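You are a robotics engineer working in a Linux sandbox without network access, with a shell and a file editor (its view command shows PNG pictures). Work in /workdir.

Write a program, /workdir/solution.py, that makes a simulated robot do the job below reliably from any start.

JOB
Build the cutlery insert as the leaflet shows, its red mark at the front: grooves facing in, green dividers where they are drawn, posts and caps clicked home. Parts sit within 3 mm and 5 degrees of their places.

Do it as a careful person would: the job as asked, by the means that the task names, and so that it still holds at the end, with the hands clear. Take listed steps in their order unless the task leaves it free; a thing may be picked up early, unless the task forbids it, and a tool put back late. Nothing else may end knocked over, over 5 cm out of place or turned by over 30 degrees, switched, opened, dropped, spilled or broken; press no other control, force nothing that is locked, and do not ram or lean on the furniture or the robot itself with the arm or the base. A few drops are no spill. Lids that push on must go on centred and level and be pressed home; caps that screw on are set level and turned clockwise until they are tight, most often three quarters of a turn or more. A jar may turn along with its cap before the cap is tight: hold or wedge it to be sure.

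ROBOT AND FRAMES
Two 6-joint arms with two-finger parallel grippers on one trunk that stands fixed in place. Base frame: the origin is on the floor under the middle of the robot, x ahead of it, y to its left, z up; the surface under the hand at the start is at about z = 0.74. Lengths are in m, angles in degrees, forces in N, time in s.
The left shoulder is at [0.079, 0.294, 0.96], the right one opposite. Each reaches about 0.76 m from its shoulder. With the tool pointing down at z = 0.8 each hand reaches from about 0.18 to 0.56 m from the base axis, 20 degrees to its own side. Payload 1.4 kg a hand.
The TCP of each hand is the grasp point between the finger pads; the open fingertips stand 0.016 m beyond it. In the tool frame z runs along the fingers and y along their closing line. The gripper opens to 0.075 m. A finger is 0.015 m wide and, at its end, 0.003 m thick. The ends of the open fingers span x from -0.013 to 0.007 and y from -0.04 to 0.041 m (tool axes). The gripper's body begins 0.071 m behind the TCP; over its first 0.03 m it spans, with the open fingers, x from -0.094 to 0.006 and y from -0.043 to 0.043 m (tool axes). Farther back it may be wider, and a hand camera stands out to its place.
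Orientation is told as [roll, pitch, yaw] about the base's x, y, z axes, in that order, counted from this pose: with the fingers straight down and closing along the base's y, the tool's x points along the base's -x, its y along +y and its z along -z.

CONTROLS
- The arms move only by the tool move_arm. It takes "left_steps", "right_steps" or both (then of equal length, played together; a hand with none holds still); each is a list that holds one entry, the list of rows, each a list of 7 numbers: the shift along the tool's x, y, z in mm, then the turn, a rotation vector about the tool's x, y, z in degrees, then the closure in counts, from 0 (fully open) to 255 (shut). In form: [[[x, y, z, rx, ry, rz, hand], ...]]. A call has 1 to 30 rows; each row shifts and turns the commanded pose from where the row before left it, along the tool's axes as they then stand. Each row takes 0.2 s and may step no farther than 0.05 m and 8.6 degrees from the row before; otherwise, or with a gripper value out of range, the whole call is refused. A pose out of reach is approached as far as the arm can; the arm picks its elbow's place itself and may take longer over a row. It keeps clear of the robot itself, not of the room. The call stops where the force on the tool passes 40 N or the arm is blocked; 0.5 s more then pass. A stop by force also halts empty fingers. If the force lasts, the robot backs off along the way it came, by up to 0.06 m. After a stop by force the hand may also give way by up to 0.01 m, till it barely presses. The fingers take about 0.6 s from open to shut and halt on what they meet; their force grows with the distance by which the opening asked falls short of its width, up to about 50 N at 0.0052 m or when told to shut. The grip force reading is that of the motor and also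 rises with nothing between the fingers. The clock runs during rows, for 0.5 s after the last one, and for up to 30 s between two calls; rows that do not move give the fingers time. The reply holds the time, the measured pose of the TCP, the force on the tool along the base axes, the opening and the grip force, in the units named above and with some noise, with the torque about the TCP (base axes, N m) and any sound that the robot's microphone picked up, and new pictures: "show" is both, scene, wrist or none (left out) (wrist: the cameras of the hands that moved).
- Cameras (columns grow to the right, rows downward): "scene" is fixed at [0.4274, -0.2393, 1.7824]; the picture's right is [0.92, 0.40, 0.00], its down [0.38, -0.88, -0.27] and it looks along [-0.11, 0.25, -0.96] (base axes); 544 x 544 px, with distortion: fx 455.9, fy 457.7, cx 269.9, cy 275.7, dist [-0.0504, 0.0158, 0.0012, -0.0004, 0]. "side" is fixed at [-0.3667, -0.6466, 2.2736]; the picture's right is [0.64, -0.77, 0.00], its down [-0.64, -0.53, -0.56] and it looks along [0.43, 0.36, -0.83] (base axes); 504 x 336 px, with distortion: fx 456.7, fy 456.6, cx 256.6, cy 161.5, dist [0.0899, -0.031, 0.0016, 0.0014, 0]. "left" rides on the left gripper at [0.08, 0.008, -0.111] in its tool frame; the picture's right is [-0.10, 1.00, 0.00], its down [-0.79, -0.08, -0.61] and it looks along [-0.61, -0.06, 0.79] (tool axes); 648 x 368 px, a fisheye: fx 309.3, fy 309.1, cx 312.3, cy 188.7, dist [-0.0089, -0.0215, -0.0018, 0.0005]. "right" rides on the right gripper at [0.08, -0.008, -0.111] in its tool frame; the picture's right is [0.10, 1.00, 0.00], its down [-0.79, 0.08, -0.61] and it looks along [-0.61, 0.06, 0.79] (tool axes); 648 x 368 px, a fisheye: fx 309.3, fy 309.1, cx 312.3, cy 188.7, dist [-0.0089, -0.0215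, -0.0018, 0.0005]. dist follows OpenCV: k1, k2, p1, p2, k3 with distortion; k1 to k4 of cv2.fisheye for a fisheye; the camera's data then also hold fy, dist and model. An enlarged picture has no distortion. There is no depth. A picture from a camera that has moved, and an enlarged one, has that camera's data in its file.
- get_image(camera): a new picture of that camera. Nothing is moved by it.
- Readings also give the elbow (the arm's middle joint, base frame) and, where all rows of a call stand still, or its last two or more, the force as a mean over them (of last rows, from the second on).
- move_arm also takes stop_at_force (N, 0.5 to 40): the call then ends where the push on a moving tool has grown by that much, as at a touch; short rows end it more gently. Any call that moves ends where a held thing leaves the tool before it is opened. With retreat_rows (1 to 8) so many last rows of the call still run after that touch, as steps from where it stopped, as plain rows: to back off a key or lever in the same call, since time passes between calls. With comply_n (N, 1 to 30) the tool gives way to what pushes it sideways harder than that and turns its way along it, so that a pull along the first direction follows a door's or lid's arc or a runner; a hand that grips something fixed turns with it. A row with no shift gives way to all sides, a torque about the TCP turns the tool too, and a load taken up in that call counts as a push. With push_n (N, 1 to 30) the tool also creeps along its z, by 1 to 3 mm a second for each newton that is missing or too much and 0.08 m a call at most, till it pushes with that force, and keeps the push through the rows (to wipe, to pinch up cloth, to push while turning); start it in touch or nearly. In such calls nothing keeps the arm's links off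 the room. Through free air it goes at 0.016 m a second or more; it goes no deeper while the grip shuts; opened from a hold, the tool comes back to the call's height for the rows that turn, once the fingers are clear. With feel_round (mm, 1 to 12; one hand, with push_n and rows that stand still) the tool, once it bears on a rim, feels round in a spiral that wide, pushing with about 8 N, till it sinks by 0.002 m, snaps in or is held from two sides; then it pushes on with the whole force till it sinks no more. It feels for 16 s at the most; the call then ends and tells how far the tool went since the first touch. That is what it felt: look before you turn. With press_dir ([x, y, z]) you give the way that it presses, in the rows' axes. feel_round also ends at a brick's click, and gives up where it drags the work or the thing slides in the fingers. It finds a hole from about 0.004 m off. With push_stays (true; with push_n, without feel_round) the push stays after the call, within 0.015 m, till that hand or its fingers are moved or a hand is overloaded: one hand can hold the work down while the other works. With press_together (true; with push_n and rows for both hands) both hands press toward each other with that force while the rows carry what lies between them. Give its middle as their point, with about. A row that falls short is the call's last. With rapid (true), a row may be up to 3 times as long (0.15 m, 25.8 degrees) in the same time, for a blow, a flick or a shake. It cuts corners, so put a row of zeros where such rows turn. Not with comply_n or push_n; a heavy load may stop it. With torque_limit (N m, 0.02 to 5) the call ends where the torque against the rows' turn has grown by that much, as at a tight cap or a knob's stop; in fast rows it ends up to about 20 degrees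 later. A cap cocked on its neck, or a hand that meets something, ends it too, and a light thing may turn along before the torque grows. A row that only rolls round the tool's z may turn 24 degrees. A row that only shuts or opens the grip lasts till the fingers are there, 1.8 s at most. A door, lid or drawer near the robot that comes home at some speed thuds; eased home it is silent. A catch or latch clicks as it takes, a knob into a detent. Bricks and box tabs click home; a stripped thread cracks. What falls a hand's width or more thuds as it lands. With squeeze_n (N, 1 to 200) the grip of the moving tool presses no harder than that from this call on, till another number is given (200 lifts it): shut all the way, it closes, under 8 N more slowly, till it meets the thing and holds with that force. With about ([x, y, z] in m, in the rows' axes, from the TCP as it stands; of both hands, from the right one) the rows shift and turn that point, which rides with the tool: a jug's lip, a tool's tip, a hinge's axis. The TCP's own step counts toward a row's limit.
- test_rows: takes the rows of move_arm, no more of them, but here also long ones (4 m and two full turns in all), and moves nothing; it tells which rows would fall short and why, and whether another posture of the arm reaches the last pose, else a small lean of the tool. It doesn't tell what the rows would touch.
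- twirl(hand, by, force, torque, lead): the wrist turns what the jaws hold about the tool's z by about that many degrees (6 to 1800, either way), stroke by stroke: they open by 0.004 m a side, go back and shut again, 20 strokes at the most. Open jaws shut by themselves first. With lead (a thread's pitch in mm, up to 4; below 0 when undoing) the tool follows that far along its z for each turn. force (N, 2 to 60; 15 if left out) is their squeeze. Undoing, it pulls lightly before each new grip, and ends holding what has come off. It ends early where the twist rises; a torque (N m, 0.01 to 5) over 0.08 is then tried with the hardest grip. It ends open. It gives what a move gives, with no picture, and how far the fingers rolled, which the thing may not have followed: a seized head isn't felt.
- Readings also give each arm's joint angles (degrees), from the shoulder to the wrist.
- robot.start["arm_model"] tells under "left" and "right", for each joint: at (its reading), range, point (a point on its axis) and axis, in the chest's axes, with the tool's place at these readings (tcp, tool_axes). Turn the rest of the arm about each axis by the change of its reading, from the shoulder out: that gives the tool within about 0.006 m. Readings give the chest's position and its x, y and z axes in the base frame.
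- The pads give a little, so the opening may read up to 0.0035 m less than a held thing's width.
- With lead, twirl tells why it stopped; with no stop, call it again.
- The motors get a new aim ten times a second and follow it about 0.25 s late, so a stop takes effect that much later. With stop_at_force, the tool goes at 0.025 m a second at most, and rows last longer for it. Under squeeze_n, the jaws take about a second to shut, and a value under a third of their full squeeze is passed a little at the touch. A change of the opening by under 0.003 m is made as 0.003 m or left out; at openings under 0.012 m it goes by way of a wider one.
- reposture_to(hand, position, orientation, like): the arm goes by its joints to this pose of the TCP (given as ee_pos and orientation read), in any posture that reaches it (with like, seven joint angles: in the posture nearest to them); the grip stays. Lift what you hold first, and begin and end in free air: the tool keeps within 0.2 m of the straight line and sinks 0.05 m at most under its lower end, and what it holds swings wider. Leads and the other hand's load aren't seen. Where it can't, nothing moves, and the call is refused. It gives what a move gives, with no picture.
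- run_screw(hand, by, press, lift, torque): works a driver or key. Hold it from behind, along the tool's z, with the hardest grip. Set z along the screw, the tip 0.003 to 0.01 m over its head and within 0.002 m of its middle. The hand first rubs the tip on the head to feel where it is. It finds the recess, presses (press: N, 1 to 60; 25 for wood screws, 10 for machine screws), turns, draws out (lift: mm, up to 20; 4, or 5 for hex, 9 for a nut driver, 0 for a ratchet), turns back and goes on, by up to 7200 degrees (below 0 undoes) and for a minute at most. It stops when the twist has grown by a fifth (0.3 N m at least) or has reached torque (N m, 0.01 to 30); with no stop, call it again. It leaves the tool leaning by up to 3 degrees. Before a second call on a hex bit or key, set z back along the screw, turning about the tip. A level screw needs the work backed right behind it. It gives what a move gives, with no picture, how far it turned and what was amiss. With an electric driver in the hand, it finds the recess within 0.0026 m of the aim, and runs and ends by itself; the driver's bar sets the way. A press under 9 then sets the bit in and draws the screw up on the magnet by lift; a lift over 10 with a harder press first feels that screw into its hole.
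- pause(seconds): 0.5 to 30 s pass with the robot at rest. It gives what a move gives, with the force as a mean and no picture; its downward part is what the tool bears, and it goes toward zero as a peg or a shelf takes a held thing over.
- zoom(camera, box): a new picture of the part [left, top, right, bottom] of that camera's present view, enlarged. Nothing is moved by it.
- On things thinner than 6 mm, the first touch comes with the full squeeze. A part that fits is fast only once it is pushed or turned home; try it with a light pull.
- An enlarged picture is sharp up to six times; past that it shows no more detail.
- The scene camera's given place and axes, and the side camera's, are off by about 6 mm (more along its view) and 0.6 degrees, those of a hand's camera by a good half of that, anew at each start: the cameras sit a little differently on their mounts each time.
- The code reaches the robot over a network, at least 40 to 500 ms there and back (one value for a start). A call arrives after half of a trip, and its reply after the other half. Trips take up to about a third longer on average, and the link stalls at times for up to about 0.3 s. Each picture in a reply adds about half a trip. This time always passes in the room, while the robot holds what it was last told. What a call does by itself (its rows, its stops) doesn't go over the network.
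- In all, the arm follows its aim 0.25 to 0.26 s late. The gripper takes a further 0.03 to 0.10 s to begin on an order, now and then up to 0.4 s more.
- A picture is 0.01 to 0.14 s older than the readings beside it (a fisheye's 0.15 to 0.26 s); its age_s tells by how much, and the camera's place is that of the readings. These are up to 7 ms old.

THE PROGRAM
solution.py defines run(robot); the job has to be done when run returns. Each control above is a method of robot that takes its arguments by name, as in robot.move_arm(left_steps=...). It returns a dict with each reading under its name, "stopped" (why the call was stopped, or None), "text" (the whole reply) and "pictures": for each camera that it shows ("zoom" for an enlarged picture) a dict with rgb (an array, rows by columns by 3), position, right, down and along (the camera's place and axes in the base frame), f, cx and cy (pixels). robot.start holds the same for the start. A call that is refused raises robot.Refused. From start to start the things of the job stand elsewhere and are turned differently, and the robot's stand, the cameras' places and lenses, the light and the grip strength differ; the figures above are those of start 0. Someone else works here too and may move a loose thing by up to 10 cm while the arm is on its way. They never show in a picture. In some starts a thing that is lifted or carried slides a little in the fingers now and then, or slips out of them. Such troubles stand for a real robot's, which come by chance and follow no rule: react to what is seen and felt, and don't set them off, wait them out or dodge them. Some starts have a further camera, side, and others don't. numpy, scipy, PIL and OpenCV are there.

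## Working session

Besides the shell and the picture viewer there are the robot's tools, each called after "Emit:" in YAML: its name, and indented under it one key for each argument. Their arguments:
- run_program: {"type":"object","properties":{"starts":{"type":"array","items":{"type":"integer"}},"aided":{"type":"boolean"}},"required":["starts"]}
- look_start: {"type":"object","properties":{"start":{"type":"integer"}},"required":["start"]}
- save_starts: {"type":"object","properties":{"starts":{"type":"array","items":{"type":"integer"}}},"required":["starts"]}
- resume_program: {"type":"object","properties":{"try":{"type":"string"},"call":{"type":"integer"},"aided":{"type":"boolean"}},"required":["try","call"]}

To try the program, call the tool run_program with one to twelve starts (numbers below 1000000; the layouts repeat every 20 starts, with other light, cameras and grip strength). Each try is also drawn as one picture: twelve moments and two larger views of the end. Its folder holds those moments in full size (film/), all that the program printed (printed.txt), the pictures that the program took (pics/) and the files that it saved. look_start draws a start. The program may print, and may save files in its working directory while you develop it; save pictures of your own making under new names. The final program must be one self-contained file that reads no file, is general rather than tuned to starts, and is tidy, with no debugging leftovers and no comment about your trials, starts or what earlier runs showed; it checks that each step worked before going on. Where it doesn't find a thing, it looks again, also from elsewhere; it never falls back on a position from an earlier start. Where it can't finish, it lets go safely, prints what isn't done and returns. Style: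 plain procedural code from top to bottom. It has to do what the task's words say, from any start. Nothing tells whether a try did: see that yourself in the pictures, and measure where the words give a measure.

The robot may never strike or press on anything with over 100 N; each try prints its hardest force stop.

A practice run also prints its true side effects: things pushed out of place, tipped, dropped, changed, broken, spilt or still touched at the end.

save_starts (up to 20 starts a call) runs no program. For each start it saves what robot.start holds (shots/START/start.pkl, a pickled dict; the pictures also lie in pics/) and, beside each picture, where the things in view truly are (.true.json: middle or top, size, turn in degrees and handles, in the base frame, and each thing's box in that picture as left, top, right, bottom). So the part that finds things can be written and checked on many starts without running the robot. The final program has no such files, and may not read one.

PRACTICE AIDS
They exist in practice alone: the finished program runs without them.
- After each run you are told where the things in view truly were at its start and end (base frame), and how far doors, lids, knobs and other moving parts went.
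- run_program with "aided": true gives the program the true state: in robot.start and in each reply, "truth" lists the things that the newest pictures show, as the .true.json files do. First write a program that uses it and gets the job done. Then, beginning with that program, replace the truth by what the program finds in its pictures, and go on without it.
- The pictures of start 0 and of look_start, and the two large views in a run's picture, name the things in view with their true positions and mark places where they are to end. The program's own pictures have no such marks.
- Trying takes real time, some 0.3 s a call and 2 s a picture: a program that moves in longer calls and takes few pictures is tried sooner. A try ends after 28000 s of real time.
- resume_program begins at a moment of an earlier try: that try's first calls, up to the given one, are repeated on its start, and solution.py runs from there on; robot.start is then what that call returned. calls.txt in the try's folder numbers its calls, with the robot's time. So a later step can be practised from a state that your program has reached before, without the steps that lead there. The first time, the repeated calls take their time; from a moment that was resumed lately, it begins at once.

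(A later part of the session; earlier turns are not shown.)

Emit:
run_program:
  starts: [81,82,83,84,85,86,87,88,89,90,91,92]

```text
start 81: the program ran to its end; ended at 1362 s after 929 calls; force stops 3, the hardest at 45 N; side effects: none; picture: runs/037_start81/film.png
truly, at the start (base frame, m): long dark wall middle [0.47, 0.362, 0.777], turned 0.0 degrees; short dark wall middle [0.44, 0.28, 0.777], turned 0.0 degrees; long dark wall middle [0.47, 0.321, 0.777], turned 0.0 degrees; short dark wall middle [0.44, 0.239, 0.777], turned 0.0 degrees; pale long divider middle [0.44, -0.28, 0.777], turned 0.0 degrees; pale long divider middle [0.44, -0.321, 0.777], turned 0.0 degrees; pale long divider middle [0.44, -0.362, 0.777], turned 0.0 degrees; green cross divider middle [0.33, -0.212, 0.777], turned -90.0 degrees; green cross divider middle [0.375, -0.212, 0.777], turned -90.0 degrees; green cross divider middle [0.42, -0.212, 0.777], turned -90.0 degrees; green cross divider middle [0.465, -0.212, 0.777], turned -90.0 degrees; green cross divider middle [0.51, -0.212, 0.777], turned -90.0 degrees; slotted corner post middle [0.335, 0.192, 0.786], turned -90.0 degrees; black post cap middle [0.616, 0.126, 0.758], turned 135.0 degrees; slotted corner post middle [0.397, 0.192, 0.786], turned -90.0 degrees; black post cap middle [0.61, 0.035, 0.758], turned -90.0 degrees
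truly, at the end (base frame, m): long dark wall middle [0.331, -0.001, 0.787], turned -90.0 degrees; short dark wall middle [0.439, 0.138, 0.787], turned -180.0 degrees; long dark wall middle [0.548, 0.001, 0.787], turned 90.0 degrees; short dark wall middle [0.439, -0.138, 0.787], turned 0.0 degrees; pale long divider middle [0.439, 0.069, 0.787], turned 0.0 degrees; pale long divider middle [0.44, 0.0, 0.787], turned 0.0 degrees; pale long divider middle [0.439, -0.069, 0.787], turned 0.0 degrees; green cross divider middle [0.491, -0.034, 0.787], turned -90.0 degrees; green cross divider middle [0.491, 0.104, 0.787], turned -90.0 degrees; green cross divider middle [0.439, 0.035, 0.787], turned -90.0 degrees; green cross divider middle [0.387, 0.103, 0.787], turned -90.0 degrees; green cross divider middle [0.387, -0.103, 0.787], turned -90.0 degrees; slotted corner post middle [0.548, -0.138, 0.786], turned 179.0 degrees; black post cap middle [0.331, 0.138, 0.818], turned 137.0 degrees; slotted corner post middle [0.332, -0.138, 0.786], turned -91.0 degrees; black post cap middle [0.332, -0.138, 0.819], turned -17.0 degrees

start 82: the program ran to its end; ended at 1118 s after 821 calls; force stops 0; side effects: none; picture: runs/037_start82/film.png
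truly, at the start (base frame, m): long dark wall middle [0.47, 0.412, 0.777], turned 0.0 degrees; short dark wall middle [0.44, 0.33, 0.777], turned 0.0 degrees; long dark wall middle [0.47, 0.371, 0.777], turned 0.0 degrees; short dark wall middle [0.44, 0.289, 0.777], turned 0.0 degrees; pale long divider middle [0.44, -0.23, 0.777], turned 0.0 degrees; pale long divider middle [0.44, -0.271, 0.777], turned 0.0 degrees; pale long divider middle [0.44, -0.312, 0.777], turned 0.0 degrees; green cross divider middle [0.33, -0.162, 0.777], turned -90.0 degrees; green cross divider middle [0.375, -0.162, 0.777], turned -90.0 degrees; green cross divider middle [0.42, -0.162, 0.777], turned -90.0 degrees; green cross divider middle [0.465, -0.162, 0.777], turned -90.0 degrees; green cross divider middle [0.51, -0.162, 0.777], turned -90.0 degrees; slotted corner post middle [0.335, 0.242, 0.786], turned -90.0 degrees; black post cap middle [0.61, 0.194, 0.758], turned -74.0 degrees; slotted corner post middle [0.397, 0.242, 0.786], turned -90.0 degrees; black post cap middle [0.61, 0.085, 0.758], turned -90.0 degrees
truly, at the end (base frame, m): long dark wall middle [0.331, 0.05, 0.787], turned -90.0 degrees; short dark wall middle [0.439, 0.189, 0.787], turned 180.0 degrees; long dark wall middle [0.547, 0.051, 0.787], turned 90.0 degrees; short dark wall middle [0.439, -0.088, 0.787], turned 0.0 degrees; pale long divider middle [0.44, 0.12, 0.787], turned 0.0 degrees; pale long divider middle [0.439, 0.051, 0.787], turned 0.0 degrees; pale long divider middle [0.44, -0.019, 0.787], turned 0.0 degrees; green cross divider middle [0.491, 0.154, 0.787], turned -90.0 degrees; green cross divider middle [0.491, 0.017, 0.787], turned -90.0 degrees; green cross divider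 middle [0.439, 0.085, 0.787], turned -90.0 degrees; green cross divider middle [0.388, 0.155, 0.787], turned -90.0 degrees; green cross divider middle [0.387, -0.053, 0.787], turned -90.0 degrees; slotted corner post middle [0.331, -0.088, 0.786], turned -90.0 degrees; black post cap middle [0.331, 0.188, 0.819], turned -73.0 degrees; slotted corner post middle [0.547, -0.088, 0.786], turned -90.0 degrees; black post cap middle [0.547, 0.188, 0.819], turned -95.0 degrees

start 83: the program ran to its end; ended at 1215 s after 849 calls; force stops 0; side effects: none; picture: runs/037_start83/film.png
truly, at the start (base frame, m): long dark wall middle [0.47, 0.362, 0.777], turned 0.0 degrees; short dark wall middle [0.44, 0.28, 0.777], turned 0.0 degrees; long dark wall middle [0.47, 0.321, 0.777], turned 0.0 degrees; short dark wall middle [0.44, 0.239, 0.777], turned 0.0 degrees; pale long divider middle [0.44, -0.28, 0.777], turned 0.0 degrees; pale long divider middle [0.44, -0.321, 0.777], turned 0.0 degrees; pale long divider middle [0.44, -0.362, 0.777], turned 0.0 degrees; green cross divider middle [0.33, -0.212, 0.777], turned -90.0 degrees; green cross divider middle [0.375, -0.212, 0.777], turned -90.0 degrees; green cross divider middle [0.42, -0.212, 0.777], turned -90.0 degrees; green cross divider middle [0.465, -0.212, 0.777], turned -90.0 degrees; green cross divider middle [0.51, -0.212, 0.777], turned -90.0 degrees; slotted corner post middle [0.335, 0.192, 0.786], turned -90.0 degrees; black post cap middle [0.62, 0.166, 0.758], turned 162.0 degrees; slotted corner post middle [0.397, 0.192, 0.786], turned -90.0 degrees; black post cap middle [0.61, 0.035, 0.758], turned -90.0 degrees
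truly, at the end (base frame, m): long dark wall middle [0.331, 0.001, 0.787], turned -90.0 degrees; short dark wall middle [0.439, 0.138, 0.787], turned -180.0 degrees; long dark wall middle [0.548, 0.0, 0.787], turned 90.0 degrees; short dark wall middle [0.439, -0.138, 0.787], turned 0.0 degrees; pale long divider middle [0.439, 0.07, 0.787], turned 0.0 degrees; pale long divider middle [0.44, 0.0, 0.787], turned 0.0 degrees; pale long divider middle [0.438, -0.069, 0.787], turned 0.0 degrees; green cross divider middle [0.491, -0.035, 0.787], turned -91.0 degrees; green cross divider middle [0.439, 0.035, 0.787], turned -89.0 degrees; green cross divider middle [0.491, 0.104, 0.787], turned -90.0 degrees; green cross divider middle [0.387, 0.105, 0.787], turned -90.0 degrees; green cross divider middle [0.386, -0.104, 0.787], turned -90.0 degrees; slotted corner post middle [0.547, -0.138, 0.786], turned 180.0 degrees; black post cap middle [0.547, 0.138, 0.819], turned 160.0 degrees; slotted corner post middle [0.331, -0.138, 0.786], turned -89.0 degrees; black post cap middle [0.331, -0.138, 0.819], turned -60.0 degrees

start 84: the program ran to its end; ended at 1061 s after 865 calls; force stops 0; side effects: none; picture: runs/037_start84/film.png
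truly, at the start (base frame, m): long dark wall middle [0.47, 0.362, 0.777], turned 0.0 degrees; short dark wall middle [0.44, 0.28, 0.777], turned 0.0 degrees; long dark wall middle [0.47, 0.321, 0.777], turned 0.0 degrees; short dark wall middle [0.44, 0.239, 0.777], turned 0.0 degrees; pale long divider middle [0.44, -0.28, 0.777], turned 0.0 degrees; pale long divider middle [0.44, -0.321, 0.777], turned 0.0 degrees; pale long divider middle [0.44, -0.362, 0.777], turned 0.0 degrees; green cross divider middle [0.33, -0.212, 0.777], turned -90.0 degrees; green cross divider middle [0.375, -0.212, 0.777], turned -90.0 degrees; green cross divider middle [0.42, -0.212, 0.777], turned -90.0 degrees; green cross divider middle [0.465, -0.212, 0.777], turned -90.0 degrees; green cross divider middle [0.51, -0.212, 0.777], turned -90.0 degrees; slotted corner post middle [0.335, 0.192, 0.786], turned -90.0 degrees; black post cap middle [0.613, 0.151, 0.758], turned -23.0 degrees; slotted corner post middle [0.397, 0.192, 0.786], turned -90.0 degrees; black post cap middle [0.61, 0.035, 0.758], turned -90.0 degrees
truly, at the end (base frame, m): long dark wall middle [0.331, 0.0, 0.787], turned -90.0 degrees; short dark wall middle [0.439, 0.139, 0.787], turned 180.0 degrees; long dark wall middle [0.547, 0.0, 0.787], turned 90.0 degrees; short dark wall middle [0.439, -0.138, 0.787], turned 0.0 degrees; pale long divider middle [0.439, 0.069, 0.787], turned 0.0 degrees; pale long divider middle [0.439, 0.0, 0.787], turned 0.0 degrees; pale long divider middle [0.439, -0.069, 0.787], turned 0.0 degrees; green cross divider middle [0.439, 0.035, 0.787], turned -90.0 degrees; green cross divider middle [0.387, 0.105, 0.787], turned -90.0 degrees; green cross divider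 middle [0.491, 0.104, 0.787], turned -90.0 degrees; green cross divider middle [0.491, -0.035, 0.787], turned 90.0 degrees; green cross divider middle [0.387, -0.104, 0.787], turned -90.0 degrees; slotted corner post middle [0.547, -0.138, 0.786], turned 180.0 degrees; black post cap middle [0.331, 0.138, 0.819], turned -24.0 degrees; slotted corner post middle [0.331, -0.138, 0.786], turned -90.0 degrees; black post cap middle [0.547, 0.138, 0.819], turned -89.0 degrees

start 85: the program ran to its end; ended at 1402 s after 1195 calls; force stops 0; side effects: none; picture: runs/037_start85/film.png
truly, at the start (base frame, m): long dark wall middle [0.47, 0.412, 0.777], turned 0.0 degrees; short dark wall middle [0.44, 0.33, 0.777], turned 0.0 degrees; long dark wall middle [0.47, 0.371, 0.777], turned 0.0 degrees; short dark wall middle [0.44, 0.289, 0.777], turned 0.0 degrees; pale long divider middle [0.44, -0.23, 0.777], turned 0.0 degrees; pale long divider middle [0.44, -0.271, 0.777], turned 0.0 degrees; pale long divider middle [0.44, -0.312, 0.777], turned 0.0 degrees; green cross divider middle [0.33, -0.162, 0.777], turned -90.0 degrees; green cross divider middle [0.375, -0.162, 0.777], turned -90.0 degrees; green cross divider middle [0.42, -0.162, 0.777], turned -90.0 degrees; green cross divider middle [0.465, -0.162, 0.777], turned -90.0 degrees; green cross divider middle [0.51, -0.162, 0.777], turned -90.0 degrees; slotted corner post middle [0.335, 0.242, 0.786], turned -90.0 degrees; black post cap middle [0.61, 0.155, 0.758], turned -90.0 degrees; slotted corner post middle [0.397, 0.242, 0.786], turned -90.0 degrees; black post cap middle [0.61, 0.085, 0.758], turned -90.0 degrees
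truly, at the end (base frame, m): long dark wall middle [0.331, 0.051, 0.787], turned -90.0 degrees; short dark wall middle [0.439, 0.188, 0.787], turned -180.0 degrees; long dark wall middle [0.548, 0.051, 0.787], turned 90.0 degrees; short dark wall middle [0.439, -0.087, 0.787], turned 0.0 degrees; pale long divider middle [0.439, 0.12, 0.787], turned 0.0 degrees; pale long divider middle [0.44, -0.018, 0.787], turned 0.0 degrees; pale long divider middle [0.439, 0.051, 0.787], turned 0.0 degrees; green cross divider middle [0.38, 0.017, 0.815], turned -54.0 degrees; green cross divider middle [0.375, -0.162, 0.777], turned -90.0 degrees; green cross divider middle [0.42, -0.162, 0.777], turned -90.0 degrees; green cross divider middle [0.465, -0.162, 0.777], turned -90.0 degrees; green cross divider middle [0.51, -0.162, 0.777], turned -90.0 degrees; slotted corner post middle [0.331, -0.087, 0.786], turned -90.0 degrees; black post cap middle [0.61, 0.155, 0.758], turned -90.0 degrees; slotted corner post middle [0.547, -0.087, 0.786], turned -90.0 degrees; black post cap middle [0.259, 0.231, 0.746], turned -164.0 degrees
Stopped, as the green divider cannot be lined up. Not fitted: 5 x green divider, 4 x cap

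start 86: the program ran to its end; ended at 1134 s after 922 calls; force stops 0; side effects: none; picture: runs/037_start86/film.png
truly, at the start (base frame, m): long dark wall middle [0.47, 0.362, 0.777], turned 0.0 degrees; short dark wall middle [0.44, 0.28, 0.777], turned 0.0 degrees; long dark wall middle [0.47, 0.321, 0.777], turned 0.0 degrees; short dark wall middle [0.44, 0.239, 0.777], turned 0.0 degrees; pale long divider middle [0.44, -0.28, 0.777], turned 0.0 degrees; pale long divider middle [0.44, -0.321, 0.777], turned 0.0 degrees; pale long divider middle [0.44, -0.362, 0.777], turned 0.0 degrees; green cross divider middle [0.33, -0.212, 0.777], turned -90.0 degrees; green cross divider middle [0.375, -0.212, 0.777], turned -90.0 degrees; green cross divider middle [0.42, -0.212, 0.777], turned -90.0 degrees; green cross divider middle [0.465, -0.212, 0.777], turned -90.0 degrees; green cross divider middle [0.51, -0.212, 0.777], turned -90.0 degrees; slotted corner post middle [0.335, 0.192, 0.786], turned -90.0 degrees; black post cap middle [0.595, 0.094, 0.758], turned -122.0 degrees; slotted corner post middle [0.397, 0.192, 0.786], turned -90.0 degrees; black post cap middle [0.61, 0.035, 0.758], turned -90.0 degrees
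truly, at the end (base frame, m): long dark wall middle [0.331, 0.001, 0.787], turned -90.0 degrees; short dark wall middle [0.439, 0.138, 0.787], turned 180.0 degrees; long dark wall middle [0.547, 0.0, 0.787], turned 90.0 degrees; short dark wall middle [0.439, -0.138, 0.787], turned 0.0 degrees; pale long divider middle [0.439, 0.07, 0.787], turned 0.0 degrees; pale long divider middle [0.439, 0.0, 0.787], turned 0.0 degrees; pale long divider middle [0.439, -0.069, 0.787], turned 0.0 degrees; green cross divider middle [0.491, -0.034, 0.787], turned -90.0 degrees; green cross divider middle [0.491, 0.104, 0.787], turned -90.0 degrees; green cross divider middle [0.387, 0.104, 0.787], turned -90.0 degrees; green cross divider middle [0.439, 0.035, 0.787], turned 90.0 degrees; green cross divider middle [0.387, -0.104, 0.787], turned -90.0 degrees; slotted corner post middle [0.547, -0.138, 0.786], turned 180.0 degrees; black post cap middle [0.547, 0.138, 0.819], turned -123.0 degrees; slotted corner post middle [0.331, -0.138, 0.786], turned -91.0 degrees; black post cap middle [0.331, -0.138, 0.819], turned -90.0 degrees

start 87: the program ran to its end; ended at 5386 s after 1566 calls; force stops 0; side effects: none; picture: runs/037_start87/film.png
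truly, at the start (base frame, m): long dark wall middle [0.47, 0.412, 0.777], turned 0.0 degrees; short dark wall middle [0.44, 0.33, 0.777], turned 0.0 degrees; long dark wall middle [0.47, 0.371, 0.777], turned 0.0 degrees; short dark wall middle [0.44, 0.289, 0.777], turned 0.0 degrees; pale long divider middle [0.44, -0.23, 0.777], turned 0.0 degrees; pale long divider middle [0.44, -0.271, 0.777], turned 0.0 degrees; pale long divider middle [0.44, -0.312, 0.777], turned 0.0 degrees; green cross divider middle [0.33, -0.162, 0.777], turned -90.0 degrees; green cross divider middle [0.375, -0.162, 0.777], turned -90.0 degrees; green cross divider middle [0.42, -0.162, 0.777], turned -90.0 degrees; green cross divider middle [0.465, -0.162, 0.777], turned -90.0 degrees; green cross divider middle [0.51, -0.162, 0.777], turned -90.0 degrees; slotted corner post middle [0.335, 0.242, 0.786], turned -90.0 degrees; black post cap middle [0.626, 0.173, 0.758], turned -101.0 degrees; slotted corner post middle [0.397, 0.242, 0.786], turned -90.0 degrees; black post cap middle [0.61, 0.085, 0.758], turned -90.0 degrees
truly, at the end (base frame, m): long dark wall middle [0.332, 0.05, 0.787], turned -90.0 degrees; short dark wall middle [0.441, 0.189, 0.787], turned 180.0 degrees; long dark wall middle [0.548, 0.05, 0.787], turned 90.0 degrees; short dark wall middle [0.439, -0.088, 0.787], turned 0.0 degrees; pale long divider middle [0.441, 0.119, 0.787], turned 0.0 degrees; pale long divider middle [0.439, 0.05, 0.787], turned 0.0 degrees; pale long divider middle [0.439, -0.019, 0.787], turned 0.0 degrees; green cross divider middle [0.492, 0.154, 0.787], turned -90.0 degrees; green cross divider middle [0.491, 0.016, 0.787], turned -90.0 degrees; green cross divider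 middle [0.44, 0.084, 0.787], turned -91.0 degrees; green cross divider middle [0.355, 0.147, 0.794], turned -37.0 degrees; green cross divider middle [0.389, 0.155, 0.787], turned -90.0 degrees; slotted corner post middle [0.332, -0.087, 0.786], turned -91.0 degrees; black post cap middle [0.261, 0.23, 0.746], turned -176.0 degrees; slotted corner post middle [0.548, -0.088, 0.786], turned -91.0 degrees; black post cap middle [0.582, 0.255, 0.758], turned -75.0 degrees
Stopped, as the green divider is not where it was. Not fitted: 1 x green divider, 4 x cap

start 88: the program ran to its end; ended at 2008 s after 1178 calls; force stops 0; side effects: none; picture: runs/037_start88/film.png
truly, at the start (base frame, m): long dark wall middle [0.57, 0.412, 0.777], turned 0.0 degrees; short dark wall middle [0.54, 0.33, 0.777], turned 0.0 degrees; long dark wall middle [0.57, 0.371, 0.777], turned 0.0 degrees; short dark wall middle [0.54, 0.289, 0.777], turned 0.0 degrees; pale long divider middle [0.54, -0.23, 0.777], turned 0.0 degrees; pale long divider middle [0.54, -0.271, 0.777], turned 0.0 degrees; pale long divider middle [0.54, -0.312, 0.777], turned 0.0 degrees; green cross divider middle [0.43, -0.162, 0.777], turned -90.0 degrees; green cross divider middle [0.475, -0.162, 0.777], turned -90.0 degrees; green cross divider middle [0.52, -0.162, 0.777], turned -90.0 degrees; green cross divider middle [0.565, -0.162, 0.777], turned -90.0 degrees; green cross divider middle [0.61, -0.162, 0.777], turned -90.0 degrees; slotted corner post middle [0.435, 0.242, 0.786], turned -90.0 degrees; black post cap middle [0.71, 0.155, 0.758], turned -90.0 degrees; slotted corner post middle [0.497, 0.242, 0.786], turned -90.0 degrees; black post cap middle [0.698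, 0.101, 0.758], turned 140.0 degrees
truly, at the end (base frame, m): long dark wall middle [0.431, 0.051, 0.787], turned -90.0 degrees; short dark wall middle [0.539, 0.189, 0.787], turned 180.0 degrees; long dark wall middle [0.648, 0.05, 0.787], turned 90.0 degrees; short dark wall middle [0.539, -0.088, 0.787], turned 0.0 degrees; pale long divider middle [0.539, 0.12, 0.787], turned 0.0 degrees; pale long divider middle [0.539, 0.051, 0.787], turned 0.0 degrees; pale long divider middle [0.539, -0.018, 0.787], turned 0.0 degrees; green cross divider middle [0.591, 0.154, 0.787], turned -90.0 degrees; green cross divider middle [0.591, 0.016, 0.787], turned -90.0 degrees; green cross divider middle [0.539, 0.085, 0.787], turned -90.0 degrees; green cross divider middle [0.487, 0.154, 0.787], turned -90.0 degrees; green cross divider middle [0.487, -0.052, 0.787], turned -90.0 degrees; slotted corner post middle [0.647, -0.088, 0.786], turned 180.0 degrees; black post cap middle [0.648, 0.188, 0.819], turned -92.0 degrees; slotted corner post middle [0.431, -0.087, 0.786], turned -90.0 degrees; black post cap middle [0.432, 0.189, 0.819], turned 140.0 degrees

start 89: the program ran to its end; ended at 2764 s after 2276 calls; force stops 0; side effects: none; picture: runs/037_start89/film.png
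truly, at the start (base frame, m): long dark wall middle [0.47, 0.412, 0.777], turned 0.0 degrees; short dark wall middle [0.44, 0.33, 0.777], turned 0.0 degrees; long dark wall middle [0.47, 0.371, 0.777], turned 0.0 degrees; short dark wall middle [0.44, 0.289, 0.777], turned 0.0 degrees; pale long divider middle [0.44, -0.23, 0.777], turned 0.0 degrees; pale long divider middle [0.44, -0.271, 0.777], turned 0.0 degrees; pale long divider middle [0.44, -0.312, 0.777], turned 0.0 degrees; green cross divider middle [0.33, -0.162, 0.777], turned -90.0 degrees; green cross divider middle [0.375, -0.162, 0.777], turned -90.0 degrees; green cross divider middle [0.42, -0.162, 0.777], turned -90.0 degrees; green cross divider middle [0.465, -0.162, 0.777], turned -90.0 degrees; green cross divider middle [0.51, -0.162, 0.777], turned -90.0 degrees; slotted corner post middle [0.335, 0.242, 0.786], turned -90.0 degrees; black post cap middle [0.597, 0.218, 0.758], turned -142.0 degrees; slotted corner post middle [0.397, 0.242, 0.786], turned -90.0 degrees; black post cap middle [0.61, 0.085, 0.758], turned -90.0 degrees
truly, at the end (base frame, m): long dark wall middle [0.316, 0.03, 0.795], turned -90.0 degrees; short dark wall middle [0.425, 0.168, 0.795], turned -180.0 degrees; long dark wall middle [0.532, 0.03, 0.795], turned 90.0 degrees; short dark wall middle [0.424, -0.108, 0.795], turned 0.0 degrees; pale long divider middle [0.423, 0.099, 0.795], turned 0.0 degrees; pale long divider middle [0.424, 0.029, 0.795], turned 0.0 degrees; pale long divider middle [0.424, -0.04, 0.795], turned 0.0 degrees; green cross divider middle [0.476, 0.134, 0.795], turned -91.0 degrees; green cross divider middle [0.476, -0.005, 0.795], turned -90.0 degrees; green cross divider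 middle [0.424, 0.064, 0.795], turned -89.0 degrees; green cross divider middle [0.372, 0.133, 0.795], turned -91.0 degrees; green cross divider middle [0.372, -0.074, 0.795], turned -90.0 degrees; slotted corner post middle [0.316, -0.108, 0.794], turned -89.0 degrees; black post cap middle [0.28, -0.274, 0.754], turned -104.0 degrees; slotted corner post middle [0.532, -0.108, 0.794], turned -90.0 degrees; black post cap middle [0.532, 0.168, 0.827], turned -89.0 degrees
Stopped, as the cap cannot be lined up. Not fitted: 2 x cap

start 90: the program ran to its end; ended at 2231 s after 1468 calls; force stops 0; side effects: none; picture: runs/037_start90/film.png
truly, at the start (base frame, m): long dark wall middle [0.57, 0.412, 0.777], turned 0.0 degrees; short dark wall middle [0.54, 0.33, 0.777], turned 0.0 degrees; long dark wall middle [0.57, 0.371, 0.777], turned 0.0 degrees; short dark wall middle [0.54, 0.289, 0.777], turned 0.0 degrees; pale long divider middle [0.54, -0.23, 0.777], turned 0.0 degrees; pale long divider middle [0.54, -0.271, 0.777], turned 0.0 degrees; pale long divider middle [0.54, -0.312, 0.777], turned 0.0 degrees; green cross divider middle [0.43, -0.162, 0.777], turned -90.0 degrees; green cross divider middle [0.475, -0.162, 0.777], turned -90.0 degrees; green cross divider middle [0.52, -0.162, 0.777], turned -90.0 degrees; green cross divider middle [0.565, -0.162, 0.777], turned -90.0 degrees; green cross divider middle [0.61, -0.162, 0.777], turned -90.0 degrees; slotted corner post middle [0.435, 0.242, 0.786], turned -90.0 degrees; black post cap middle [0.71, 0.155, 0.758], turned -90.0 degrees; slotted corner post middle [0.497, 0.242, 0.786], turned -90.0 degrees; black post cap middle [0.71, 0.085, 0.758], turned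 -90.0 degrees
truly, at the end (base frame, m): long dark wall middle [0.432, 0.049, 0.787], turned -90.0 degrees; short dark wall middle [0.54, 0.187, 0.787], turned 180.0 degrees; long dark wall middle [0.649, 0.049, 0.787], turned 90.0 degrees; short dark wall middle [0.541, -0.089, 0.787], turned 0.0 degrees; pale long divider middle [0.54, 0.118, 0.787], turned 0.0 degrees; pale long divider middle [0.541, 0.049, 0.787], turned 0.0 degrees; pale long divider middle [0.541, -0.02, 0.787], turned 0.0 degrees; green cross divider middle [0.592, 0.153, 0.787], turned -90.0 degrees; green cross divider middle [0.593, 0.014, 0.787], turned -90.0 degrees; green cross divider middle [0.541, 0.083, 0.787], turned -89.0 degrees; green cross divider middle [0.488, 0.153, 0.787], turned -90.0 degrees; green cross divider middle [0.489, -0.055, 0.787], turned -90.0 degrees; slotted corner post middle [0.649, -0.089, 0.786], turned 1.0 degrees; black post cap middle [0.433, 0.187, 0.819], turned -91.0 degrees; slotted corner post middle [0.433, -0.089, 0.786], turned -90.0 degrees; black post cap middle [0.433, -0.089, 0.819], turned -92.0 degrees

start 91: the program ran to its end; ended at 1803 s after 1285 calls; force stops 0; side effects: none; picture: runs/037_start91/film.png
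truly, at the start (base frame, m): long dark wall middle [0.57, 0.362, 0.777], turned 0.0 degrees; short dark wall middle [0.54, 0.28, 0.777], turned 0.0 degrees; long dark wall middle [0.57, 0.321, 0.777], turned 0.0 degrees; short dark wall middle [0.54, 0.239, 0.777], turned 0.0 degrees; pale long divider middle [0.54, -0.28, 0.777], turned 0.0 degrees; pale long divider middle [0.54, -0.321, 0.777], turned 0.0 degrees; pale long divider middle [0.54, -0.362, 0.777], turned 0.0 degrees; green cross divider middle [0.43, -0.212, 0.777], turned -90.0 degrees; green cross divider middle [0.475, -0.212, 0.777], turned -90.0 degrees; green cross divider middle [0.52, -0.212, 0.777], turned -90.0 degrees; green cross divider middle [0.565, -0.212, 0.777], turned -90.0 degrees; green cross divider middle [0.61, -0.212, 0.777], turned -90.0 degrees; slotted corner post middle [0.435, 0.192, 0.786], turned -90.0 degrees; black post cap middle [0.7, 0.103, 0.758], turned -15.0 degrees; slotted corner post middle [0.497, 0.192, 0.786], turned -90.0 degrees; black post cap middle [0.71, 0.035, 0.758], turned -90.0 degrees
truly, at the end (base frame, m): long dark wall middle [0.432, 0.001, 0.787], turned -90.0 degrees; short dark wall middle [0.54, 0.139, 0.787], turned 180.0 degrees; long dark wall middle [0.649, 0.001, 0.787], turned 90.0 degrees; short dark wall middle [0.54, -0.137, 0.787], turned 0.0 degrees; pale long divider middle [0.54, 0.07, 0.787], turned 0.0 degrees; pale long divider middle [0.54, 0.001, 0.787], turned 0.0 degrees; pale long divider middle [0.54, -0.068, 0.787], turned 0.0 degrees; green cross divider middle [0.592, 0.104, 0.787], turned -90.0 degrees; green cross divider middle [0.591, -0.034, 0.787], turned -90.0 degrees; green cross divider middle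 [0.54, 0.035, 0.787], turned -90.0 degrees; green cross divider middle [0.488, 0.104, 0.787], turned -91.0 degrees; green cross divider middle [0.488, -0.103, 0.787], turned -90.0 degrees; slotted corner post middle [0.648, -0.137, 0.786], turned 180.0 degrees; black post cap middle [0.691, 0.14, 0.758], turned -18.0 degrees; slotted corner post middle [0.432, -0.137, 0.786], turned -91.0 degrees; black post cap middle [0.432, -0.137, 0.819], turned -96.0 degrees
Stopped, as no hand can bring a cap to its place. Not fitted: 1 x cap

start 92: the program ran to its end; ended at 1506 s after 968 calls; force stops 0; side effects: none; picture: runs/037_start92/film.png
truly, at the start (base frame, m): long dark wall middle [0.47, 0.412, 0.777], turned 0.0 degrees; short dark wall middle [0.44, 0.33, 0.777], turned 0.0 degrees; long dark wall middle [0.47, 0.371, 0.777], turned 0.0 degrees; short dark wall middle [0.44, 0.289, 0.777], turned 0.0 degrees; pale long divider middle [0.44, -0.23, 0.777], turned 0.0 degrees; pale long divider middle [0.44, -0.271, 0.777], turned 0.0 degrees; pale long divider middle [0.44, -0.312, 0.777], turned 0.0 degrees; green cross divider middle [0.33, -0.162, 0.777], turned -90.0 degrees; green cross divider middle [0.375, -0.162, 0.777], turned -90.0 degrees; green cross divider middle [0.42, -0.162, 0.777], turned -90.0 degrees; green cross divider middle [0.465, -0.162, 0.777], turned -90.0 degrees; green cross divider middle [0.51, -0.162, 0.777], turned -90.0 degrees; slotted corner post middle [0.335, 0.242, 0.786], turned -90.0 degrees; black post cap middle [0.617, 0.171, 0.758], turned 54.0 degrees; slotted corner post middle [0.397, 0.242, 0.786], turned -90.0 degrees; black post cap middle [0.61, 0.085, 0.758], turned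 -90.0 degrees
truly, at the end (base frame, m): long dark wall middle [0.332, 0.051, 0.787], turned -90.0 degrees; short dark wall middle [0.44, 0.189, 0.787], turned -180.0 degrees; long dark wall middle [0.549, 0.051, 0.787], turned 90.0 degrees; short dark wall middle [0.44, -0.087, 0.787], turned 0.0 degrees; pale long divider middle [0.44, 0.12, 0.787], turned 0.0 degrees; pale long divider middle [0.441, -0.018, 0.787], turned 0.0 degrees; pale long divider middle [0.44, 0.051, 0.787], turned 0.0 degrees; green cross divider middle [0.492, 0.155, 0.787], turned -90.0 degrees; green cross divider middle [0.492, 0.017, 0.787], turned -90.0 degrees; green cross divider middle [0.44, 0.086, 0.787], turned -90.0 degrees; green cross divider middle [0.389, 0.155, 0.787], turned -90.0 degrees; green cross divider middle [0.389, -0.053, 0.787], turned -90.0 degrees; slotted corner post middle [0.332, -0.087, 0.786], turned -89.0 degrees; black post cap middle [0.548, 0.189, 0.819], turned 56.0 degrees; slotted corner post middle [0.548, -0.087, 0.786], turned -93.0 degrees; black post cap middle [0.332, 0.189, 0.818], turned -90.0 degrees
```

```bash
cd /workdir && python3 dev/st.py 37 14 | cut -c1-170
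```

```text
037_start81 calls 929 nudges 214 p26 p26 p26 p26 c32 c32 c26
     n882 touch cap left [ 31. 26. 105. 47. 91. 0.] [0. 0. 0.]
     n897 touch cap left [ 31. 26. 105. 48. 91. 0.] [0. 0. 0.]
     n907 cap left 0.0 w 28.0 to[-108.138.]: the force on the tool passed its []
     n911 touch cap left [ 31. 26. 105. 48. 91. 0.] [0. 0. 0.]
     n921 cap left 0.0 w 28.0 to[-108.138.]: the force on the tool passed its []
     n923 cap left 0.0 w 28.0 to[-108.138.]: the force on the tool passed its []
037_start82 calls 821 nudges 192 p26 p32 p26 p32 c20 c26 c26 c20
     n39 travel left lacking 0
     n312 [531] long wall left 0.0 w 10.0 to[-108.0.]: shift [ 1.5  0.1  4.8  0.1 -0.3 -0.4] 0.62
037_start83 calls 849 nudges 203 p26 p32 p20 p20 c20 c26 c32 c32
     n37 travel left lacking 0
     n524 [890] pale divider right 0.0 w 10.0 to[0.-69.]: shift [ 3.9  0.2 15.8  0.6 -0.1 -0.1] 0.70
     n821 travel right lacking 3
037_start84 calls 865 nudges 212 p32 p32 p32 p32 c26 c32 c26 c20
     n397 [673] short wall left 2.8 w 10.0 to[0.-138.]: shift [ 0.1  0.2  0.8  0.3  4.4 -0.2] 0.57
037_start85 calls 1195 nudges 581 p20 p26 p26 p32
     n157 [270] post left 0.0 w 26.0 to[108.138.]: shift [ 3.2  0.1 13.   0.4 -2.6  0.5] 0.67
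     n283 [492] long wall left 9.0 lean 8 w 10.0 to[108.0.]: shift [-1.6 -0.1  3.8 -0.5 -0.4  0. ] 0.68
     n321 long wall left 9.0 lean 8 w 10.0 to[108.0.]: 2 landings
     n341 [590] long wall left 0.0 w 10.0 to[-108.0.]: shift [ 1.2  0.2  4.3  0.4 -0.3 -0.1] 0.61
     n492 pale divider right 0.5 w 10.0 to[0.0.]: the held thing left the tool; th []
     n501 ! found pale divider 3 0.62 [ -4. -321. 25.] [0. 0. 1.]
     n564 pale divider right 0.0 w 10.0 to[0.-69.]: the held thing left the tool; th []
     n574 ! found pale divider 3 0.62 [ -1. -321. 25.] [0. 0. 1.]
     n586 [1139] pale divider right 0.0 w 10.0 to[0.-69.]: shift [ 2.4 -1.3  4.  -1.7 -0.8  0.7] 0.29
     n586 [1140] pale divider right 0.0 w 10.0 to[0.-69.]: shift [ 6.3 -0.2 18.1 -0.3 -0.2  0. ] 0.56
     n587 pale divider right 0.0 w 10.0 to[0.-69.]: the held thing left the tool; th []
     n596 ! found pale divider 3 0.62 [ -15. -321. 25.] [0. 0. 1.]
     n792 ! trouble the green divider cannot be lined up
     n830 ! trouble the green divider cannot be lined up
037_start86 calls 922 nudges 244 p20 p20 p26 p20 c26 c26 c20 c20
     n37 travel left lacking 0
     n339 long wall right 5.7 w 10.0 to[108.0.]: 2 landings
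     n691 green divider right 0.3 w 6.0 to[0.34.5]: 2 landings
     n744 [1282] green divider right 0.0 w 6.0 to[-52.-103.5]: shift [ 1.7 -0.2  5.7  0.  -0.9 -0. ] 0.68
     n838 cap left 0.4 w 28.0 to[108.138.]: 2 landings
037_start87 calls 1566 nudges 208 p26 p26 p32 p32
     n40 travel left lacking 0
     n190 post left 2.6 w 26.0 to[108.-138.]: 2 landings
     n714 green divider right 1.0 w 6.0 to[-52.103.5]: 2 landings
     n718 touch green divider left [24. 31. 89. 56. 88. 1.] [0. 0. 0.]
     n731 touch green divider left [24. 31. 94. 52. 88. 1.] [0. 0. 0.]
     n735 ! trouble the green divider is not where it was
     n847 ! trouble a green divider is not to be found
     n958 ! trouble a green divider is not to be found
     n976 ! found green divider 3 0.57 [ 71. -27. 19.] [ 0.07 -0.99 0.1 ]
     n1029 touch green divider left [32. 48. 86. 7. 88. 1.] [ 16. -10.25 -3.17]
     n1066 ! found green divider 3 0.68 [ 65. -26. 23.] [ 0.33 -0.94 0.11]
     n1066 touch green divider left [33. 50. 79. 18. 88. 1.] [ 18.47 -11.95 -3.67]
     n1072 ! trouble the green divider is not where it was
     n1093 ! found green divider 3 0.61 [ 72. -26. 23.] [ 0.02 -1. 0.07]
037_start88 calls 1178 nudges 369 p20 p26 p26 p20 c32 c20 c26 c20
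     n35 travel left lacking 1
     n67 travel left lacking 0
     n80 touch cap right [ 22. 77. 53. -7. 93. -86.] [20.85 7.02 -3.67]
     n112 cap right 6.3 w 28.0 to[-178.-110.]: the held thing left the tool; th []
     n121 ! found cap 3 0.74 [ 149. -141. 6.] [0.01 0.01 1. ]
     n147 touch cap left [ 26. 82. 43. -2. 80. -99.] [ 17.08 -13.86 -3.67]
     n174 [352] weak kit 0.00
     n194 travel left lacking 1
     n1012 [1800] cap right 2.0 w 28.0 to[108.-138.]: shift [-0.4 -0.6  1.3  0.2  4.1  0.1] 0.54
     n1015 cap right 2.0 w 28.0 to[108.-138.]: the arm was blocked; the command ['heard: snap']
037_start89 calls 2276 nudges 1114 p32 p26 p26 p26 c20 c31
     n38 travel left lacking 1
     n126 post left 2.7 w 26.0 to[108.-138.]: the arm was blocked; the command ['heard: snap']
     n341 long wall left 0.0 w 10.0 to[-108.0.]: 3 landings
     n812 touch cap left [12. 47. 69. 43. 89. 1.] [0. 0. 0.]
     n843 [1453] weak kit 0.19
     n844 [1454] weak kit 0.14
     n845 [1455] weak kit 0.26
     n845 [1457] cap right 0.2 w 28.0 to[-108.-138.]: shift [ 0.9  0.7  1.9 -0.2 -5.9  0.1] 0.48
     n845 [1458] cap right 0.2 w 28.0 to[-108.-138.]: shift [ 0.8  0.8  2.   0.3 -5.9 -0. ] 0.48
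     n848 [1461] weak kit 0.23
     n849 [1462] weak kit 0.12
     n850 [1463] weak kit 0.31
     n850 [1465] cap right 0.2 w 28.0 to[-108.-138.]: shift [  7.9  -0.1  -0.2   0.5 -22.7   0.1] 0.49
     n850 [1466] cap right 0.2 w 28.0 to[-108.-138.]: shift [  8.2  -0.1  -0.3   0.6 -23.6   0.2] 0.52
037_start90 calls 1468 nudges 561 p32 p20 p31 p26 c32 c20 c26 c26
     n52 travel right lacking 0
     n64 travel left lacking 1
     n78 travel left lacking 3
     n91 [159] cap left 10.0 w 28.0 to[-178.40.]: shift [-0.2  0.9 -4.7  0.7 -0.8 -1.3] 0.46
     n105 touch cap left [ 25. 78. 51. -9. 77. -100.] [ 16.82 -14.18 -3.67]
     n107 travel left lacking 3
     n141 travel left lacking 0
     n201 post right 2.6 w 26.0 to[108.-138.]: the held thing left the tool; th []
     n211 ! found post 3 0.49 [-106. 105. 23.] [-1. 0.01 0.01]
     n311 post right 2.0 w 26.0 to[108.-138.]: the arm was blocked; the command ['heard: snap']
     n312 post right 2.0 w 26.0 to[108.-138.]: 2 landings
     n452 post left 0.6 w 26.0 to[-108.-138.]: the arm was blocked; the command []
     n457 touch post right [29. 50. 67. 62. 88. 3.] [ 0. 0. -1.]
     n516 long wall left 0.0 w 10.0 to[-65.35.]: the held thing left the tool; th []
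037_start91 calls 1285 nudges 440 p26 p26 p32 c20 c32 c26
     n29 ! trouble the cap is not where it was
     n38 ! found cap 3 0.78 [151. 139. 6.] [0.01 0. 1. ]
     n69 touch cap right [ 23. 77. 53. -7. 77. -95.] [17.53 13.3 -3.67]
     n102 [243] cap right 4.6 w 28.0 to[-178.-40.]: shift [-4.8  0.4 -0.7  0.3 -2.3 -0.4] 0.64
     n115 touch cap left [ 23. 80. 49. -4. 80. -96.] [ 17.5 -13.33 -3.67]
     n201 [400] post right 1.4 w 26.0 to[108.-138.]: shift [ 11.6  -0.3  11.9  -0.2 -10.9   0.1] 0.62
     n382 post right 1.4 w 26.0 to[108.-138.]: 3 landings
     n492 [935] long wall left 0.1 w 10.0 to[-65.35.]: shift [ 1.1 -0.2  7.2  0.8  2.3 -0.6] 0.61
     n580 touch long wall right [22. 61. 62. 14. 85. 89.] [ 0. 0. -0.]
     n673 [1237] short wall right 6.1 w 10.0 to[0.-138.]: shift [ 1.7 -0.1  7.7 -0.2 -0.1 -0. ] 0.63
     n673 travel right lacking 4
     n708 short wall left 7.1 w 10.0 to[-45.35.]: the held thing left the tool; th []
     n716 ! found short wall 3 0.58 [-10. 236. 31.] [ 0.06 -0.11 0.99]
     n984 green divider right 13.5 lean 24 w 6.0 to[52.103.5]: 3 landings
037_start92 calls 968 nudges 259 p31 p26 p26 p26 c32 c26 c32 c20
     n37 travel left lacking 1
     n53 ! trouble the cap is not where it was
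     n61 ! found cap 3 0.84 [ 135. -262. 6.] [ 0.01 -0.01 1. ]
     n145 post left 3.2 w 26.0 to[108.-138.]: the arm was blocked; the command []
     n150 touch post right [24. 49. 70. 34. 91. 1.] [ 0. 0. -1.]
     n263 post left 0.0 w 26.0 to[-108.-138.]: 2 landings
     n368 long wall left 9.6 lean 12 w 10.0 to[108.0.]: 2 landings
     n557 pale divider right 0.4 w 10.0 to[0.0.]: the held thing left the tool; th []
     n567 ! found pale divider 3 0.61 [ -4. -321. 25.] [0. 0. 1.]
     n899 cap left 0.2 w 28.0 to[108.138.]: 2 landings
```

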